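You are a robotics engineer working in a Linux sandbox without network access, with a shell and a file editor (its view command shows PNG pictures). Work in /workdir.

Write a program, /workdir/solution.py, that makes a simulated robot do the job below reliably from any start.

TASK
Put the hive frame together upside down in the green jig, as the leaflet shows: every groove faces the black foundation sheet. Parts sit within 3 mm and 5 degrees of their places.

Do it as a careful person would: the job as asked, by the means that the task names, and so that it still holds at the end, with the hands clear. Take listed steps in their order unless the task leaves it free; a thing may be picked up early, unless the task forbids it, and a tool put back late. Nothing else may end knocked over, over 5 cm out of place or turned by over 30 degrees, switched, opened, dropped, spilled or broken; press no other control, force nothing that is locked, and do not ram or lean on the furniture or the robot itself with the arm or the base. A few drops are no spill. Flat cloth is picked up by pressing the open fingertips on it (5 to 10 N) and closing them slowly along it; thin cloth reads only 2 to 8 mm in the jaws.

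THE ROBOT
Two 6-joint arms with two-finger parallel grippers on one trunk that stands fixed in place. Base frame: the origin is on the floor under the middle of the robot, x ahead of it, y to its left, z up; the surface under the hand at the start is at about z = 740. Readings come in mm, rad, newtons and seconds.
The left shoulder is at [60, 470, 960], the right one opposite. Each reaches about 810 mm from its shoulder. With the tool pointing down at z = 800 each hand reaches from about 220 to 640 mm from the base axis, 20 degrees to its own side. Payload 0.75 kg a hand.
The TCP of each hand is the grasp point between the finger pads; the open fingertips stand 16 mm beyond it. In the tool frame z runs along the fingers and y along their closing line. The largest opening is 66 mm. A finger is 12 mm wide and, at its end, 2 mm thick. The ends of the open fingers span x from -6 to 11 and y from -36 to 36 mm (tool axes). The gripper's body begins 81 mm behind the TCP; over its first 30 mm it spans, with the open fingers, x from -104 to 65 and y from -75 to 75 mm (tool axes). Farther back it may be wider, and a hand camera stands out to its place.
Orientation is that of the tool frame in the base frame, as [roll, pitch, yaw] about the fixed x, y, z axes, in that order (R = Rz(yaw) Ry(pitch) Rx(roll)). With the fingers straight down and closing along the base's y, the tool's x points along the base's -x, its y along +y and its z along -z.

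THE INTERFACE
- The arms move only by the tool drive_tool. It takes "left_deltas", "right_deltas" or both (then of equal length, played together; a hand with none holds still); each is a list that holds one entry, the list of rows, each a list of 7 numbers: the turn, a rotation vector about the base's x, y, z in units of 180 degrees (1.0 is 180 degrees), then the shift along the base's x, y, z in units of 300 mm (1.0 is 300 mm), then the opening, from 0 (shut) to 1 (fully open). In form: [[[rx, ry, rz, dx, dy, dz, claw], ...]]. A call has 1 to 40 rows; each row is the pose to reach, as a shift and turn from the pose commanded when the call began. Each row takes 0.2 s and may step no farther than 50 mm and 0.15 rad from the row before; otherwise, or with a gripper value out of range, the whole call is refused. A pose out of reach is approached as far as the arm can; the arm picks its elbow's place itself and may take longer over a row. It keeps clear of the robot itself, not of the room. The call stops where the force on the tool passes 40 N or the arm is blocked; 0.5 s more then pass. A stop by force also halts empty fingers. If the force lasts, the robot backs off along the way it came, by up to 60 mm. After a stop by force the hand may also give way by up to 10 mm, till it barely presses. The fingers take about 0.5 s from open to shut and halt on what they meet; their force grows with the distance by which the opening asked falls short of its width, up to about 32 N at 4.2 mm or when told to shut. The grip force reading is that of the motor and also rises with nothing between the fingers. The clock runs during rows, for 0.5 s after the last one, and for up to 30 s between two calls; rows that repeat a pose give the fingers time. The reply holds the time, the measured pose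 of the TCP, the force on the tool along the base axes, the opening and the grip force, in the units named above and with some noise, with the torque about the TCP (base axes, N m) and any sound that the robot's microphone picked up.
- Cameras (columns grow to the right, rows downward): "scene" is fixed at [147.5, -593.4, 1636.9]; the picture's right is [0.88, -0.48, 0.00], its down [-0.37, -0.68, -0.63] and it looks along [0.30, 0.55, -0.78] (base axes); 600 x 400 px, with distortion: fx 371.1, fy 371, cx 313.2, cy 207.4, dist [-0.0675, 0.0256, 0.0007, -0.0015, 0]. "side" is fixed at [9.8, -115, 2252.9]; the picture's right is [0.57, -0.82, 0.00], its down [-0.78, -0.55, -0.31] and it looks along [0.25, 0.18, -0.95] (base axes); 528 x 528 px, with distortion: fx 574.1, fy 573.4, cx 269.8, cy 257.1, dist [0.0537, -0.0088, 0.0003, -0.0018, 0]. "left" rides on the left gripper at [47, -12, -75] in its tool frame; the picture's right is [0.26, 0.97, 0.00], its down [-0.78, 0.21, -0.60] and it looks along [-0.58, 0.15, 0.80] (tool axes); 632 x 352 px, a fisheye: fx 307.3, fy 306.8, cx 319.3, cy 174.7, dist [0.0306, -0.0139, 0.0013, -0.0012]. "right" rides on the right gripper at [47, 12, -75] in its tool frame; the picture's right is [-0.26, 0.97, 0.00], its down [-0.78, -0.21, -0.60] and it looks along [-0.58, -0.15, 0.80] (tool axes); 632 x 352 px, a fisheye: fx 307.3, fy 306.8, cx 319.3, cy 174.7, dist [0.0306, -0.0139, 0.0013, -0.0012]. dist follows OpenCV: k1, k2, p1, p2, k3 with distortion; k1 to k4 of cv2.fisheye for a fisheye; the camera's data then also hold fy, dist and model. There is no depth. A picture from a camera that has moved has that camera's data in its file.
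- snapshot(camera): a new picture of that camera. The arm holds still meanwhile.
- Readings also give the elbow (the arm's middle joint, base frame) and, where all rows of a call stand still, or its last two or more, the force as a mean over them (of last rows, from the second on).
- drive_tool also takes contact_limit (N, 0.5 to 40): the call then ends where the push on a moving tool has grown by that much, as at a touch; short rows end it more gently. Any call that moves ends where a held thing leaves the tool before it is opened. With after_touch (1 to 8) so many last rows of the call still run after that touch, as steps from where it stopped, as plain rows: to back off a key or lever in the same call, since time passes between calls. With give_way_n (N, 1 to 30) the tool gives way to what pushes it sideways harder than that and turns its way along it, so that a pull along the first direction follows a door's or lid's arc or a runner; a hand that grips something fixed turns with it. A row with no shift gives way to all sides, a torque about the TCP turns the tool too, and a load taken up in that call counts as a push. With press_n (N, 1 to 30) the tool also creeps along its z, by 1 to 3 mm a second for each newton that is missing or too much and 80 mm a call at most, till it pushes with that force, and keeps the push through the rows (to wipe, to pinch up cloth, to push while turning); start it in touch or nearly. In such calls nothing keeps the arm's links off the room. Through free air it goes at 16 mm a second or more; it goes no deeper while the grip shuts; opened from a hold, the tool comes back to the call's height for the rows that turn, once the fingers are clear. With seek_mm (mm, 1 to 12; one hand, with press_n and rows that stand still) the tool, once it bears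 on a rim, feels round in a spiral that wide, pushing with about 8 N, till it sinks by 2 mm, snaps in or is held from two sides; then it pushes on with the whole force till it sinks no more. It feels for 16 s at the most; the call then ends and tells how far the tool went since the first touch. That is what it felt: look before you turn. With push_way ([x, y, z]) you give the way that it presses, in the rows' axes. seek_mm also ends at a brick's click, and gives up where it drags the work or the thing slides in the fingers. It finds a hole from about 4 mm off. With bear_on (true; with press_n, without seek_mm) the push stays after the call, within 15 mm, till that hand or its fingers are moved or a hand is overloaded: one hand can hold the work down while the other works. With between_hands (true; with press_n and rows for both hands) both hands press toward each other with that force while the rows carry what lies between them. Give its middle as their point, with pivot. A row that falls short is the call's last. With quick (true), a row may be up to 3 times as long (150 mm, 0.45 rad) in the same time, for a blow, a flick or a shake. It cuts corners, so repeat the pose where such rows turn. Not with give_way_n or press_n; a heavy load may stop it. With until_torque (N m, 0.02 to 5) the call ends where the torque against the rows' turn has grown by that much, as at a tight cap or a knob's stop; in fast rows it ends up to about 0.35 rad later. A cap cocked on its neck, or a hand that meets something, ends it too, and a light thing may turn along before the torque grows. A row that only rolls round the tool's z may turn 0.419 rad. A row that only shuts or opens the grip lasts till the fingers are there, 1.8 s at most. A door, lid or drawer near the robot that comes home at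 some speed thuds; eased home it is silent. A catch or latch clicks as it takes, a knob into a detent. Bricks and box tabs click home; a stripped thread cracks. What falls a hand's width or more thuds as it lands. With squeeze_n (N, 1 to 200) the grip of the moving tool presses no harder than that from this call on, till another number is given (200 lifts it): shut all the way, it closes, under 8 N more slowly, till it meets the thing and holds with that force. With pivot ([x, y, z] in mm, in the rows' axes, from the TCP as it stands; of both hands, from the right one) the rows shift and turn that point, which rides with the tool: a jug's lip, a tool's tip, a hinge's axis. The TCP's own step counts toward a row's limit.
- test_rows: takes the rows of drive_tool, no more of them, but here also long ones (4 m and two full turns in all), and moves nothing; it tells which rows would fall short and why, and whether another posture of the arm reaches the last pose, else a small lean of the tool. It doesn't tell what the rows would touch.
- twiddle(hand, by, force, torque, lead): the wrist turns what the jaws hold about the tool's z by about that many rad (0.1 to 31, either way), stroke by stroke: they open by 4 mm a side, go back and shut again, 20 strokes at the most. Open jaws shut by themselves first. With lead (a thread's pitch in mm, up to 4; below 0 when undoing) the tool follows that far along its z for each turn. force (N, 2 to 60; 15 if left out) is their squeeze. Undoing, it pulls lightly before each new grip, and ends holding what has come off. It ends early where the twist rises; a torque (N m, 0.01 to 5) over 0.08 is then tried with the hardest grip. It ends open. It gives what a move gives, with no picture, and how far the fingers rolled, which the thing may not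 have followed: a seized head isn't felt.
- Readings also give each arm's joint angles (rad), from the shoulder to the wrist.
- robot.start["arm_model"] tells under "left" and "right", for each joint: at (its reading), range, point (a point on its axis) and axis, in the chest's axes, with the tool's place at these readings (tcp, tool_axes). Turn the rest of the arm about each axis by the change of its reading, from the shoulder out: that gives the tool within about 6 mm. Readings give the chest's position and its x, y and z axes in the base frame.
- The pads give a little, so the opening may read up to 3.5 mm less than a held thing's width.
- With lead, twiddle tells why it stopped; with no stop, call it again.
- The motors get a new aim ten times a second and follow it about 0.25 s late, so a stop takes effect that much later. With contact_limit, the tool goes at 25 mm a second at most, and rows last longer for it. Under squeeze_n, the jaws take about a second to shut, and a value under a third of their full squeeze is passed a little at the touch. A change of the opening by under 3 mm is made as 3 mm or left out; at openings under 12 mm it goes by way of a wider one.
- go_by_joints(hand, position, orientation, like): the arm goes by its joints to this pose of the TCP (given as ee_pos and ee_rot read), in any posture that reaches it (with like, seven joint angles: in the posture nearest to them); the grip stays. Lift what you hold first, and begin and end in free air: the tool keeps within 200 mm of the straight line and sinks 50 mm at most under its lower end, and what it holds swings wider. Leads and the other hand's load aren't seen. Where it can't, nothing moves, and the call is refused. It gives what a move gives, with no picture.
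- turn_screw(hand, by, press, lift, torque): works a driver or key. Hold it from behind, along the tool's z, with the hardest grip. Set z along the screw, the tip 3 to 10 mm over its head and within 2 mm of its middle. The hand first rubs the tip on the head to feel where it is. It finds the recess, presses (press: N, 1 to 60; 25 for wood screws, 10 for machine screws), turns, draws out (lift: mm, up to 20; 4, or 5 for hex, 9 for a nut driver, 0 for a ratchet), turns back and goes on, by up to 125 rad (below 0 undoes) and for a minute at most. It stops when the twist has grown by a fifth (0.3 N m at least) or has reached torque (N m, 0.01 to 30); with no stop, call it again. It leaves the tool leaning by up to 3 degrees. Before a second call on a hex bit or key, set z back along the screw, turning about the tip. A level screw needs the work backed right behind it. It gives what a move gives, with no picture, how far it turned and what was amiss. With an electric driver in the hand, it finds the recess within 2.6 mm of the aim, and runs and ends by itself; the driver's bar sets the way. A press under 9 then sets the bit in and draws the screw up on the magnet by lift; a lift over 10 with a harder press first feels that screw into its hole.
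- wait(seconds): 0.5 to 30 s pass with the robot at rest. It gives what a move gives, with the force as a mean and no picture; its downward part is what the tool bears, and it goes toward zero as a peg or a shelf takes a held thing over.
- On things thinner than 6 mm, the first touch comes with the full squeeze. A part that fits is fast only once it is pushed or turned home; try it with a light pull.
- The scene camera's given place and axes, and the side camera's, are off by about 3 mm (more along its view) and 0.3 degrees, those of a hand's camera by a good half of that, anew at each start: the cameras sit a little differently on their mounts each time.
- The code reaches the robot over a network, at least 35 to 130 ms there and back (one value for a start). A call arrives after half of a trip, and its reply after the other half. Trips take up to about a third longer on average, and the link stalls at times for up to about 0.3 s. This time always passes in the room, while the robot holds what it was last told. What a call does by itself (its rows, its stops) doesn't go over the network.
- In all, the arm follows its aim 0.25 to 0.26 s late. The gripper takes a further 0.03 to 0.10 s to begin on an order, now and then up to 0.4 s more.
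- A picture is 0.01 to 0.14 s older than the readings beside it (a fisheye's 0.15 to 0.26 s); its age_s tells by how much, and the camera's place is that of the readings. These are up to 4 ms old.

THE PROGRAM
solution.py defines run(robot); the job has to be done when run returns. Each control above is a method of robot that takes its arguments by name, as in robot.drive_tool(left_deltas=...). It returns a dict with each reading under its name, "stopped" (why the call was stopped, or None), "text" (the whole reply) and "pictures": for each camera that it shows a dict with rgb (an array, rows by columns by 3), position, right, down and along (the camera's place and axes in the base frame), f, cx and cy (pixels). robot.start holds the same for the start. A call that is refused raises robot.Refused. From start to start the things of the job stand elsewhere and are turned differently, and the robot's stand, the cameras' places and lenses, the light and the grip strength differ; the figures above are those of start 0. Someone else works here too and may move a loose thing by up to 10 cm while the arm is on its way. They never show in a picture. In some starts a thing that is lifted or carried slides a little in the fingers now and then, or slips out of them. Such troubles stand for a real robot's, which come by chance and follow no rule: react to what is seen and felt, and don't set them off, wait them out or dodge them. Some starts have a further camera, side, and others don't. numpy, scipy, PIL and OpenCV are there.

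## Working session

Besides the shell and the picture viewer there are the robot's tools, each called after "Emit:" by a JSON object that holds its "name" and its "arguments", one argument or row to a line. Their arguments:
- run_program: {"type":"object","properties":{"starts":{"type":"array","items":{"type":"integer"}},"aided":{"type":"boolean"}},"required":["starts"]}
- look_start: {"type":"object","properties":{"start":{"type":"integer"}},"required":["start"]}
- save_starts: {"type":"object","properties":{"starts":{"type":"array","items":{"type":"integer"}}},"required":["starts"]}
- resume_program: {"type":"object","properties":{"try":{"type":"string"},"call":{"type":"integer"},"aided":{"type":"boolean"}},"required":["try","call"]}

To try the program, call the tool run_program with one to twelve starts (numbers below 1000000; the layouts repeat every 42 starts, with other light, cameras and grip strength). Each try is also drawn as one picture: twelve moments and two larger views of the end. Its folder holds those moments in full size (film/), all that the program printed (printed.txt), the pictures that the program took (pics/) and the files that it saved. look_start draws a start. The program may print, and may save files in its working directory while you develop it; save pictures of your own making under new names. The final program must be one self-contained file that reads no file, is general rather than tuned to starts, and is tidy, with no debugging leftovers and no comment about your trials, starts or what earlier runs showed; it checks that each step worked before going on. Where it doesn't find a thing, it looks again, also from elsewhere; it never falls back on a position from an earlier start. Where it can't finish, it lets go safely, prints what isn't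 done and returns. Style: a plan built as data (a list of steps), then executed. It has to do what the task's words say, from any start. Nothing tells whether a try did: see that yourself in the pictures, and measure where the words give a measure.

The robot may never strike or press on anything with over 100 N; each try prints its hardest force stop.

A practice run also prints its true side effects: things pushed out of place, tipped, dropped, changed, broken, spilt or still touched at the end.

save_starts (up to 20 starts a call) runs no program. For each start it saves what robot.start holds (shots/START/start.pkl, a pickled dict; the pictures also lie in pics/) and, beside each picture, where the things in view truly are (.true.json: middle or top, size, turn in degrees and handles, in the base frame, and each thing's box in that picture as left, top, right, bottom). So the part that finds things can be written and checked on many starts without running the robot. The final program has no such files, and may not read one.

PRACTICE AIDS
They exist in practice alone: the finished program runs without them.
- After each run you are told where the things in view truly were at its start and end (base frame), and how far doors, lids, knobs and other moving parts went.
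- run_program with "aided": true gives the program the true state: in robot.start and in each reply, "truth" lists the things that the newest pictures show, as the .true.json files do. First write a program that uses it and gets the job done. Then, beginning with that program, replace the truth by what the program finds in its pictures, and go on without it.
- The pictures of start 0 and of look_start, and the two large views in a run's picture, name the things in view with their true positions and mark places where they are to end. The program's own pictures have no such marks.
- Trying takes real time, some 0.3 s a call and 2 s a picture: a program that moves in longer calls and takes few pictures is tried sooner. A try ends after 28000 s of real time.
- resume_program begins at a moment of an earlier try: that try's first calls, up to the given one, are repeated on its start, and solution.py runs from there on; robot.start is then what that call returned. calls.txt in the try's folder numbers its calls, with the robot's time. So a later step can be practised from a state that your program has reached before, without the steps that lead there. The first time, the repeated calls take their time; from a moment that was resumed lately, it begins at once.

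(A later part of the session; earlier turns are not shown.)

View /workdir/view/a.png

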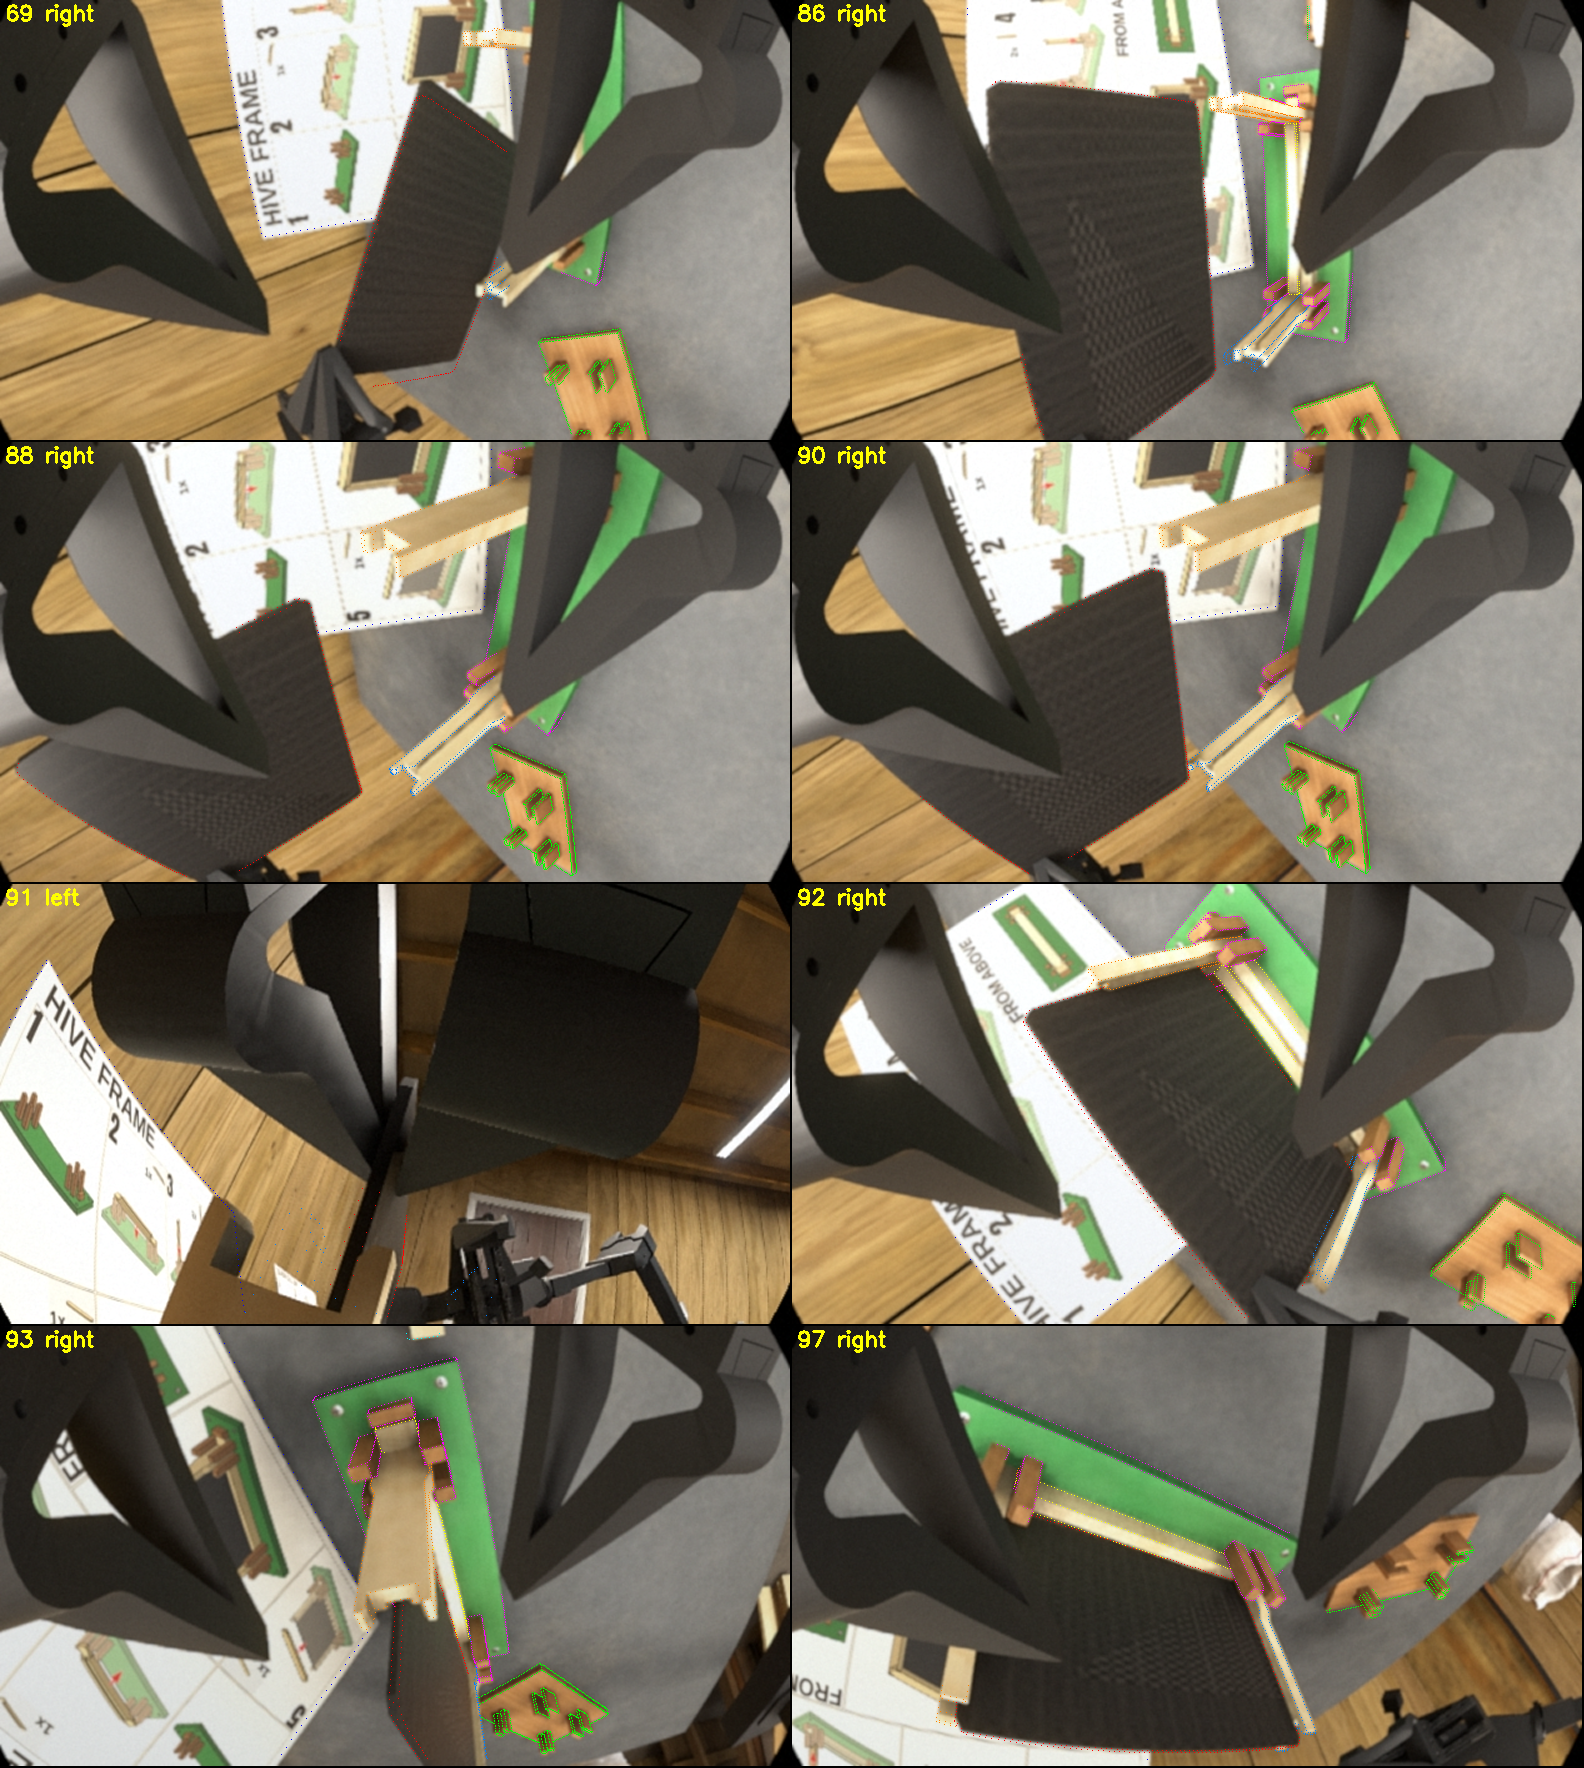

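```bash
cd /workdir; ls; wc -l src/*; cat build.sh; cat src/g_job.py
```

```text
build.sh
dev
pics
runs
shots
solution.py
src
start0
view
   246 src/a_geometry.py
   273 src/b_shapes.py
   430 src/c_vision.py
   111 src/d_belief.py
   241 src/e_plan.py
   395 src/f_robot.py
   539 src/g_job.py
  2235 total
#!/bin/bash
# build.sh [dev files...]: solution.py from src (+ optional dev hooks)
cd /workdir; cat src/[a-g]_*.py > dev/core.py; cat dev/core.py "$@" > solution.py
# ---------------------------------------------------------------------------------------------------------------------
# The job

ATTEMPTS, TRIES_PER_GRIP = 8, 3
HOLDERS = {name: group for group, names in GROUPS.items() for name in names}
AREAS = {"middle": box((500, 620), (-160, -50, 60, 170), (TABLE_Z,)),
         "right": box((380, 520, 660), (-480, -380, -280, -170), (TABLE_Z,)),
         "left": box((380, 520, 660), (160, 270, 380, 490), (TABLE_Z + 50,))}
ANY_YAW = np.radians(np.arange(0, 360, 5))
YAWS = {"jig": ANY_YAW[:36], "leaflet": np.radians(np.arange(-130, -50, 2.5))}


class Job(Cell):
    """The steps of the assembly."""

    tries = 0

    # Finding things

    def sweep(self, hand, area, count, distance=(330, 460), facing=None):
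        """Pictures of an area from several sides, each with its camera's pose."""
        views, doubts = [], np.tile(400 * np.eye(3), (len(area), 1, 1))
        for _ in range(count):
            for q, after in self.viewpoints(hand, Sight(area, doubts, distance, facing))[:5]:
                if self.try_to_go(hand, q):
                    doubts, picture = after, self.snap(hand)
                    self.look(hand, [], picture)
                    views.append((picture, self.belief.pose((hand, "camera"))))
                    break
        return views

    def fixed_views(self):
        return [(self.snap(camera), self.belief.pose((camera, "camera"))) for camera in self.fixed_cameras]

    def fitting(self, poses, views):
        """How well, up to 1, things near the given poses fit the views."""
        scene = {name: (SHAPES[name], T) for name, T in poses.items()}
        return np.mean([merit(views, *scene[name], spread(0.04, 5),
                              self.things(*poses) + [scene[other] for other in poses if other != name], self.rng)[0]
                        for name in poses])

    def find_group(self, group, views):
        """Look for a holder with its parts. One that is known is only taken as moved if the new place fits better."""
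        members = {name: T for name, T in GROUPS[group].items() if name not in self.taken}
        score, T = Evidence(views, self.things(*members)).find_standing(
            [(SHAPES[name], local) for name, local in members.items()], YAWS.get(group, ANY_YAW))
        poses = {name: T @ local for name, local in members.items()}
        if score < 0.27 or (group in self.known and self.fitting(poses, views) < 0.1 + self.fitting(
                {name: self.belief.pose(name) for name in members}, views)):
            return False
        for name, T in poses.items():
            tilt = 0.015 if name in (*END_BARS, "sheet", "leaflet") else 0.002
            self.add(name, T, (tilt, tilt, 0.06), (15, 15, 0.3) if group in YAWS else (6, 6, 0.4))
        return True

    def find_jig(self):
        """Find the jig, and from it the first estimate of each arm's errors."""
        self.forget("jig")
        views = {}
        for hand in HANDS:
            self.get_in_step(hand)
            views.update(zip([hand], self.sweep(hand, AREAS["middle"], 1)))
        views = {**dict(zip(self.fixed_cameras, self.fixed_views())), **views}
        if not self.find_group("jig", views.values()):
            raise Setback("the jig was not found")
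        seen = {camera: self.look(camera, [], picture)["jig"] for camera, (picture, _) in views.items()}
        if not all(seen.get(hand) for hand in HANDS):
            raise Setback("the jig was not seen by both hands")

    def survey(self):
        """Find the rest and the rack with their parts, and the leaflet."""
        views = []
        for hand in HANDS:
            views += self.sweep(hand, AREAS["middle"], 1) + self.sweep(hand, AREAS[hand], 2)
        fixed = self.fixed_views()
        missing = [group for group in GROUPS if group not in self.known and not self.find_group(group, views + fixed)]
        if missing:
            raise Setback("not found: " + ", ".join(missing))
        for camera, (picture, _) in zip(self.fixed_cameras, fixed):
            self.look(camera, ["leaflet"], picture)
        self.surveyed = True

    def company(self, part):
        """The things to fit along with a part: those in the jig, and those that it came with."""
        neighbours = [] if part in self.taken else [name for name in GROUPS[HOLDERS[part]] if name not in self.taken]
        return ["jig", *self.placed, part, *neighbours]

    def key_points(self, part):
        shape = SHAPES[part]
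        reach = 0.42 * shape.size
        return np.unique(shape.middle + box(*((-r, r) if r > 50 else (0,) for r in reach)), axis=0)

    def inspect(self, hand, part):
        """Look at a part until its place and the side of its groove are clear. False if it is not there."""
        groove, points, votes = KINDS[part].groove, self.key_points(part), []

        def doubts(belief):
            return belief.doubt(hand, part, points)

        for count in range(4):
            T = self.belief.pose(part)
            unsure = groove is not None and self.grooves[part] < 1.5
            if sum(votes) < 0 or (votes[-1:] == [1] and not unsure and doubt_size(doubts(self.belief)) < 3):
                break
            sight = Sight(apply(T, points), doubts(self.belief) + np.eye(3), (150, 300),
                          T[:3, :3] @ groove.facing if unsure else None)
            if self.aim(hand, sight, [part], doubts, 1e3 if count else np.inf):
                votes += {True: [1], False: [-1], None: []}[self.look(hand, self.company(part))[part]]
        return sum(votes) > 0

    def nearer_hand(self, part):
        return min(HANDS, key=lambda hand: norm(self.belief.pose(part)[:3, 3] - shoulder(hand)))

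    def locate(self, part):
        if part not in self.known or not self.inspect(self.nearer_hand(part), part):
            self.rediscover(part)

    def search_around(self, part):
        """Pictures of the place where a part was last known to be, taken from clear of wherever it may stand now."""
        hand, centre = self.nearer_hand(part), apply(self.belief.pose(part), [SHAPES[part].middle])[0, :2]
        self.forget(part)
        self.surveyed = False
        for name in HANDS:
            if gaps(self.balls(name), [UNSEEN]).min() < PATH_GAP:
                self.back_off(name)
        self.park(OTHER[hand])
        views = self.sweep(hand, box(*(centre[:, None] + [-140, 0, 140]), (TABLE_Z + 20,)), 3) + self.fixed_views()
        self.surveyed = True
        return centre, views

    def rediscover(self, part):
        """Search for a part that is not where it was: on its holder, in its seat or wherever it fell."""
        shape, holder, last = SHAPES[part], HOLDERS[part], self.belief.pose(part)
        centre, views = self.search_around(part)
        self.find_group(holder, views)
        self.forget(part)
        home = self.belief.pose(holder) @ GROUPS[holder][part]
        fallen = Evidence(views, self.things(), centre, (300, 300)).find_fallen(shape, self.rng)
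        options = [best_way_round(views, shape, T, self.things(), self.rng) for T in (home, self.seat(part), *fallen)]
        for score, T in sorted(options, key=first, reverse=True)[:3]:
            if score > 0.4 and self.confirm(part, T, views):
                at_home = norm(self.offset_from(part, home)[0]) < 30
                self.taken = self.taken - {part} if at_home else self.taken | {part}
                return
            self.forget(part)
            self.belief.reset(part, last, 0)
        raise Setback(f"the {part} was not found")

    def confirm(self, part, T, views):
        """Whether closer pictures show the part at about the pose T; they also settle which way round it is."""
        shape = SHAPES[part]
        self.add(part, T, 0.07, 7)
        hand, broad_side = self.nearer_hand(part), T[:3, shape.thin_axis]
        closer = self.sweep(hand, apply(T, self.key_points(part)), 2, (170, 300), broad_side)
        score, T = best_way_round(closer or views, shape, T, self.things(part), self.rng)
        self.add(part, T, 0.05, 5)
        self.grooves[part] = 0
        return score > 0.5 and self.inspect(hand, part)

    # Where the parts belong

    def seat(self, part, height=0.0):
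        """The pose for a part at a height over its seat, in line with what it has to enter."""
        T = lift(height) @ PLACES[part]
        if part in END_BARS:
            necks = apply(self.belief.relative("jig", "top bar")[0], [(-SLOT_X, 0, 0), (SLOT_X, 0, 0)])
            T[Y, 3] = necks[norm(necks - T[:3, 3]).argmin(), Y]
        elif part != "top bar":
            entry = [(0, 0, min(T[Z, 3], NOTCH_Z))]
            a, b = (apply(self.belief.relative("jig", name)[0], entry)[0] for name in END_BARS)
            T = pose((a + b) / 2 * [1, 1, 0], about(Z, np.arctan2(*(a - b)[[Y, X]]))) @ T
        return self.belief.pose("jig") @ T

    def mates(self, part):
        """What the part has to enter."""
        return ["jig"] if part == "top bar" else ["top bar"] if part in END_BARS else list(END_BARS)

    def offset_from(self, part, T):
        """How far the part's middle is off the pose T, along the room's axes, and by what angle it is turned."""
        middle, actual = [SHAPES[part].middle], self.belief.pose(part)
        turn = min(norm(untwist(inv(T @ symmetry) @ actual)[:3]) for symmetry in KINDS[part].symmetries)
        return (apply(actual, middle) - apply(T, middle))[0], turn

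    def is_seated(self, part):
        """Whether the part is in its place. It can't have sunk into its seat, so seeming a little low doesn't count."""
        shift, turn = self.offset_from(part, self.belief.pose("jig") @ PLACES[part])
        return norm(shift - np.clip(shift[Z], -2.5, 0) * UP) < 2.5 and turn < 0.07

    # Choosing grasps

    def rise(self, part, least=40):
        """How far a part has to be lifted to come clear."""
        balls, solids = moved(self.belief.pose(part), part_balls(SHAPES[part])), self.solids(part)
        return next((h for h in range(least, 170, 10) if gaps(moved(lift(h), balls), solids).min() > 14), 170)

    def setting(self, part):
        """What a search for a hand-over has to know besides the grasps."""
        return SHAPES[part], {hand: self.belief.true_joints(hand) for hand in HANDS}, self.solids(part), self.rng

    def picking(self, hand, part, grasps):
        """A part that is already near its seat has only as much room to be taken aslant as it has going in."""
        kind, hemmed_in = KINDS[part], norm(self.offset_from(part, self.seat(part))[0]) < 60
        return picking_ways(hand, SHAPES[part], self.belief.pose(part), grasps, kind.rolls if hemmed_in else kind.skews,
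                            self.rise(part), self.solids(part))

    def placing(self, hand, part, grasps, either_way_round=True):
        symmetries = KINDS[part].symmetries if either_way_round else [np.eye(4)]
        return placing_ways(hand, part, self.seat(part), grasps, symmetries, self.solids(part))

    def choose_grasp(self, part):
        """The hand and grasp with which the part gets home most easily, be it by way of the other hand."""
        grasps, setting = KINDS[part].grasps, self.setting(part)
        picking = {hand: self.picking(hand, part, grasps)[0] for hand in HANDS}
        placing = {hand: self.placing(hand, part, grasps).cost for hand in HANDS}
        options = []
        for hand in HANDS:
            for onward in (placing[hand], 20):
                total = grasps.cost + picking[hand] + onward
                options.append((total.min(), hand, pick_out(grasps, total.argmin())))
        for hand in HANDS:
            givers, takers = varied_best(grasps, picking[hand]), varied_best(grasps, placing[OTHER[hand]])
            least = givers.cost.min(initial=np.inf) + takers.cost.min(initial=np.inf) + HAND_OVER_COST
            if least < min(option[0] for option in options):
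                cost, giver, _, _ = find_hand_over(hand, givers, takers, *setting)
                options.append((cost, hand, giver))
        cost, hand, grasp = min(options, key=lambda option: option[0])
        if not np.isfinite(cost):
            raise Setback(f"the {part} can't be gripped where it is")
        return hand, grasp

    def own_grasp(self, hand):
        return Grasps(inv(self.in_hand(hand))[None], np.array([self.arms[hand].opening + 0.6]), np.zeros(1))

    def choose_hand_over(self, hand, part, direct_cost):
        """The other hand's grasp and the pose at which to pass the part, if that is better than the direct way."""
        if direct_cost < HAND_OVER_COST + 0.5:
            return None
        grasps, own, setting = KINDS[part].grasps, self.own_grasp(hand), self.setting(part)
        takers = varied_best(grasps, self.placing(OTHER[hand], part, grasps).cost, 200)
        cost, _, taker, T = find_hand_over(hand, own, takers, *setting)
        if not np.isfinite(min(cost, direct_cost)):
            finals = varied_best(grasps, self.placing(hand, part, grasps).cost, 4)
            middles = varied_best(grasps, self.rng.uniform(0, 1, len(grasps.cost)), 200)
            passable = [any(gripper_gap(Grasps(*middle), Grasps(*final)) > 16 for final in zip(*finals))
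                        for middle in zip(*middles)]
            cost, _, taker, T = find_hand_over(hand, own, pick_out(middles, np.array(passable)), *setting)
        return (taker, T) if cost < direct_cost - 0.5 else None

    # Handling a part

    def close_in(self, hand, part, grasp, skew=0):
        """Bring the fingers round a part and shut them."""
        def tool(back):
            return self.belief.pose(part) @ rolled(SHAPES[part], skew) @ grasp.tool @ lift(-back)

        self.set_opening(hand, FULL_OPENING)
        self.go(hand, self.belief.joints_for(hand, tool(STAND_OFF)))
        expected = tool(0)
        if self.look(hand, self.company(part))[part] is False or norm((tool(0) - expected)[:3, 3]) > 15:
            raise Setback(f"the {part} is not where it was")
        self.set_opening(hand, grasp.width + FINGER_ROOM)
        if not (self.creep(hand, tool(0), tool(0)[:3, Z]) and self.grip(hand, part, grasp.width, skew)):
            self.let_go(hand, grasp.width)
            raise Setback(f"the {hand} hand missed the {part}")

    def let_go(self, hand, width):
        self.set_opening(hand, width + FINGER_ROOM)
        self.slide(hand, self.belief.pose(hand) @ lift(-STAND_OFF))

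    def pick(self, part):
        hand, grasp = self.choose_grasp(part)
        rise, neighbours = self.rise(part), [name for name in self.company(part)[1:] if name in self.known]
        self.close_in(hand, part, grasp, self.picking(hand, part, pick_out(grasp, None))[1][0])
        self.taken.add(part)
        if not self.try_to_slide(hand, lift(rise) @ self.belief.pose(hand)):
            self.let_go(hand, self.release(hand))
            raise Setback(f"the {part} is stuck")
        for name in neighbours:
            self.belief.loosen(name, self.slack(name, *((0.01, 0.3) if name in self.placed else (0.03, 2))))
        self.look(hand, neighbours)

    def lift_clear(self, hand, part):
        """Let the other hand see how the part sits in the fingers, and raise it if it still hangs between things."""
        self.belief.loosen(part, self.slack(part, 0.04, 2))
        if not self.inspect(OTHER[hand], part):
            self.back_off(hand)
        elif self.rise(part, 0) > 10:
            self.get_in_step(hand)
            self.slide(hand, lift(self.rise(part, 0)) @ self.belief.pose(hand))

    def hand_over(self, hand, part, taker, T):
        other, width = OTHER[hand], self.own_grasp(hand).width[0]
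        self.go(hand, self.belief.joints_for(hand, T @ inv(self.in_hand(hand))))
        self.belief.loosen(part, self.slack(part, 0.04, 2))
        if not self.inspect(other, part):
            raise Setback(f"the {part} was not seen in the {hand} hand")
        if gripper_gap(pick_out(self.own_grasp(hand), 0), taker) < 7:
            raise Setback(f"the {part} has slid too far in the {hand} hand")
        self.close_in(other, part, taker)
        self.let_go(hand, width)

    def watch(self, hand, part, accuracy, looks):
        """Let the hand look, from where it tells most, at the part's tips and at what they have to enter."""
        tips, names, seen = KINDS[part].tips, self.company(part), False

        def doubts(belief):
            by_mate = [belief.doubt(mate, part, tips) for mate in self.mates(part)]
            return np.array([min(of_tip, key=np.trace) for of_tip in zip(*by_mate)])

        for count in range(looks):
            now = doubts(self.belief)
            if seen and doubt_size(now) < accuracy:
                break
            points = apply(self.belief.pose(part), tips)
            sight = Sight(np.vstack([points + 15 * UP, points - 25 * UP]), np.vstack([now, now]))
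            worth = 0.9 * doubt_size(now) if seen else 1e3 if count else np.inf
            if self.aim(hand, sight, names, doubts, worth):
                seen = self.look(hand, names)[part] or seen
            elif seen:
                break
        return seen

    def carrying(self, hand, part, way, height):
        """The tool's pose that holds the part at a height over its seat."""
        return self.seat(part, height) @ rolled(SHAPES[part], way.roll) @ inv(self.in_hand(hand))

    def descend(self, hand, part, way, height, push=3.0):
        """Lower the part to a height over its seat, well in line if it still has to go in or fall from there."""
        tips = apply(self.in_hand(hand), KINDS[part].tips)
        return self.creep(hand, self.carrying(hand, part, way, height), -UP, tips.mean(0), push,
                          1.5 if height else np.inf)

    def height(self, part):
        tips = KINDS[part].tips
        return (apply(self.belief.pose(part), tips) - apply(self.seat(part), tips))[:, Z].max()

    def lower(self, hand, part, way):
        """Line the part up under both hands' eyes and lower it, stirring where it catches. False if it won't go."""
        kind = KINDS[part]
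        self.descend(hand, part, way, kind.gate + 9)
        self.belief.loosen(part, self.slack(part, 0.003, 0.2))
        for camera in (hand, OTHER[hand]):
            self.look(camera, self.company(part))
        for push in (3, 5, 8):
            arrived = self.descend(hand, part, way, way.drop, push)
            self.belief.loosen(part, self.slack(part, 0.015, 1))
            self.jostle()
            self.look(hand, self.company(part))
            self.watch(OTHER[hand], part, 1.0, 2)
            if self.height(part) < max(way.drop + 4.5, kind.caught if push > 3 or arrived else 0):
                return True
            if not arrived:
                self.stir(hand)
        return False

    def jostle(self):
        """Allow for the parts in the jig having been nudged."""
        for name in self.placed:
            turn, shift = ((0.001, 0.001, 0.003), 0.3) if name == "top bar" else (0.01, 0.3)
            self.belief.loosen(name, spread(turn, shift))

    def put(self, hand, part, way):
        """Seat the part and let go. One that won't go in is drawn out again, unless it is stuck."""
        other, clear = OTHER[hand], KINDS[part].gate + LEAD_IN
        self.belief.shift(part, KINDS[part].symmetries[int(way.symmetry)])
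        stops = grasp_stops(self.carrying(hand, part, way, 0), clear)
        self.reserved = {hand: arm_balls(hand, inverse(hand, stops), self.load(hand)).reshape(-1, 4)}
        if ball_gaps(self.balls(other), self.reserved[hand]).min() < 30:
            self.park(other)
        self.go(hand, self.belief.joints_for(hand, self.carrying(hand, part, way, clear)))
        self.belief.loosen(part, self.slack(part, 0.04, 2))
        self.look(hand, self.company(part))
        if not self.watch(other, part, 0.45, 4):
            raise Setback(f"the {part} was not seen in the {hand} hand")
        way = pick_out(self.placing(hand, part, self.own_grasp(hand), either_way_round=False), 0)
        if not np.isfinite(way.cost):
            raise Setback(f"the {part} has slid too far in the {hand} hand")
        if not self.lower(hand, part, way) and self.try_to_slide(hand, self.carrying(hand, part, way, clear)):
            raise Setback(f"the {part} did not go in")
        width = self.release(hand)
        self.expect_in_seat(part)
        self.let_go(hand, width)
        self.reserved = {}
        self.see_in_seat(hand, part)

    def expect_in_seat(self, part):
        fall, seat, T = max(self.height(part), 0), self.seat(part), self.belief.pose(part)
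        changes = [inv(T) @ seat @ symmetry for symmetry in KINDS[part].symmetries]
        self.belief.shift(part, max(changes, key=np.trace))
        self.belief.loosen(part, spread(0.02 + 0.0005 * fall, (1.5, 1.5, 2 + 0.5 * fall)))

    def see_in_seat(self, hand, part):
        self.jostle()
        self.look(hand, self.company(part))
        if not self.watch(OTHER[hand], part, 0.5, 3):
            raise Setback(f"the {part} was not seen in its seat")

    def lies_on_a_stop(self, part):
        T = self.belief.relative("jig", part)[0]
        return part == "top bar" and T[Z, Z] > 0.98 and abs(T[Z, X]) > 0.025 and (np.abs(T[:3, 3]) < (40, 4, 12)).all()

    def nudge(self, part):
        """Push the top bar lengthwise off the end stop that it has come to lie on."""
        T = self.belief.relative("jig", part)[0]
        outward, height = np.sign(T[Z, X] * T[X, X]), STOP_HEIGHT + LUG_HEIGHT / 2
        start, end = (np.array([outward * x, 0, height]) for x in (STOP_X + abs(T[X, 3]) + 28, STOP_X))
        stroke = (self.belief.pose("jig"), start, end, self.solids(part), self.rng)
        cost, turn, hand = min(((*pushing_way(hand, *stroke), hand) for hand in HANDS), key=first)
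        if not np.isfinite(cost):
            return

        def tool(tip):
            return self.belief.pose("jig") @ pose(tip, turn) @ pose(-FINGERTIP)

        self.set_opening(hand, 0)
        self.go(hand, self.belief.joints_for(hand, tool(start + STAND_OFF * UP)))
        self.look(hand, [part])
        if self.creep(hand, tool(start), -UP, FINGERTIP):
            self.creep(hand, tool(end), unit((tool(end) - tool(start))[:3, 3]), FINGERTIP)
        self.slide(hand, tool(start + STAND_OFF * UP))
        self.set_opening(hand, FULL_OPENING)
        self.expect_in_seat(part)
        self.see_in_seat(hand, part)

    def release(self, hand):
        """Take the part as no longer riding on the hand; gives the width of the grip."""
        width = self.own_grasp(hand).width[0]
        self.belief.hang(self.held.pop(hand), None)
        return width

    def set_down(self, hand):
        """Lay what the hand holds on a free spot of the table, as flat as the grip allows."""
        if hand not in self.held:
            return
        part, own, count = self.held[hand], self.own_grasp(hand), 3000
        shape, solids = SHAPES[part], self.solids(part)
        lying = np.array([T @ turned(shape, axis) for T in lying_poses(shape) for axis in (X, Y, Z)])
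        tilts = self.rng.normal(size=(count, 3)) * self.rng.choice([0, 0.1, 0.3, 0.6], (count, 1)) * [1, 1, 0]
        spots = self.rng.uniform((290, -420, 0), (520, 420, 0), (count, 3))
        T = (pose(spots, about(Z, self.rng.uniform(0, 2 * np.pi, count)) @ Rotation.from_rotvec(tilts).as_matrix())
             @ lying[self.rng.integers(len(lying), size=count)])
        T = lift(TABLE_Z + 1 - apply(T, shape.grid(1e3))[..., Z].min(1)) @ T
        cost = stroke_cost(hand, grasp_stops(T @ own.tool, STAND_OFF), np.repeat(own.width, count), solids)
        cost += 0.1 * apply(T, [shape.middle])[:, 0, Z]
        cost += 0.1 * (40 - gaps(moved(lift(40) @ T, part_balls(shape)), solids).min(1))
        cost += 0.2 * (40 - gaps(moved(T, part_balls(shape)), solids[1:]).min(1))
        if not np.isfinite(cost.min()):
            raise Setback(f"there is no room to lay down the {part}")
        tool = T[cost.argmin()] @ own.tool[0]
        self.go(hand, self.belief.joints_for(hand, lift(STAND_OFF) @ tool))
        self.creep(hand, tool, -UP)
        self.let_go(hand, self.release(hand))
        self.forget(part)

    def bring(self, part):
        """Get the part from wherever it is into its seat."""
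        if self.held and self.tries == TRIES_PER_GRIP and part != "sheet":
            self.set_down(*self.held)
        if not self.held:
            self.tries = 0
            self.locate(part)
            if self.lies_on_a_stop(part):
                self.nudge(part)
            if self.is_seated(part):
                return
            self.pick(part)
        self.tries += 1
        self.lift_clear(*self.held, part)
        for _ in range(3):
            hand, = self.held
            way = pick_out(self.placing(hand, part, self.own_grasp(hand)), 0)
            passing = self.choose_hand_over(hand, part, way.cost)
            if passing:
                self.hand_over(hand, part, *passing)
            elif np.isfinite(way.cost):
                self.put(hand, part, way)
                return
        if part != "sheet":
            self.set_down(*self.held)
        raise Setback(f"no hand can take the {part} to its seat")

    def fit(self, part):
        self.bring(part)
        if not self.is_seated(part):
            raise Setback(f"the {part} is not in its seat")
        self.placed.append(part)

    def check(self):
        """Make sure that no bar has left its seat while the others went in; the sheet is shut in by them."""
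        for part in self.placed:
            if part != "sheet" and not self.is_seated(part):
                self.belief.loosen(part, self.slack(part, 0.04, 3))
                if not (self.watch(self.nearer_hand(part), part, 0.7, 3) and self.is_seated(part)):
                    raise Setback(f"the {part} has left its seat")

    def stand_back(self):
        for hand in HANDS:
            self.park(hand)

    def attempt(self, title, step, *arguments):
        """Try a step until it works; False if it never does."""
        for _ in range(ATTEMPTS):
            self.reserved = {}
            try:
                step(self, *arguments)
                return True
            except (Setback, ValueError) as setback:
                print(f"Trying to {title}: {setback}.")
        return False

    def give_up(self):
        """Lay down what is held and take the hands away, as far as that works."""
        for hand in list(self.held):
            self.attempt("lay down what is held", Job.set_down, hand)
        for hand in HANDS:
            self.attempt(f"take the {hand} hand away", Job.park, hand)


PLAN = [
    ("find the jig", Job.find_jig),
    ("find the parts", Job.survey),
    ("lay in the top bar", Job.fit, "top bar"),
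    ("stand the left end bar on it", Job.fit, "end bar A"),
    ("stand the right end bar on it", Job.fit, "end bar B"),
    ("slide in the sheet", Job.fit, "sheet"),
    ("set the bottom bar on top", Job.fit, "bottom bar"),
    ("check the frame", Job.check),
    ("take the hands away", Job.stand_back),
]


def run(robot):
    job = Job(robot)
    for number, step in enumerate(PLAN):
        if not job.attempt(*step):
            job.give_up()
            print(f"Not done: {'; '.join(title for title, *_ in PLAN[number:])}.")
            return
    print("The frame is together.")
```

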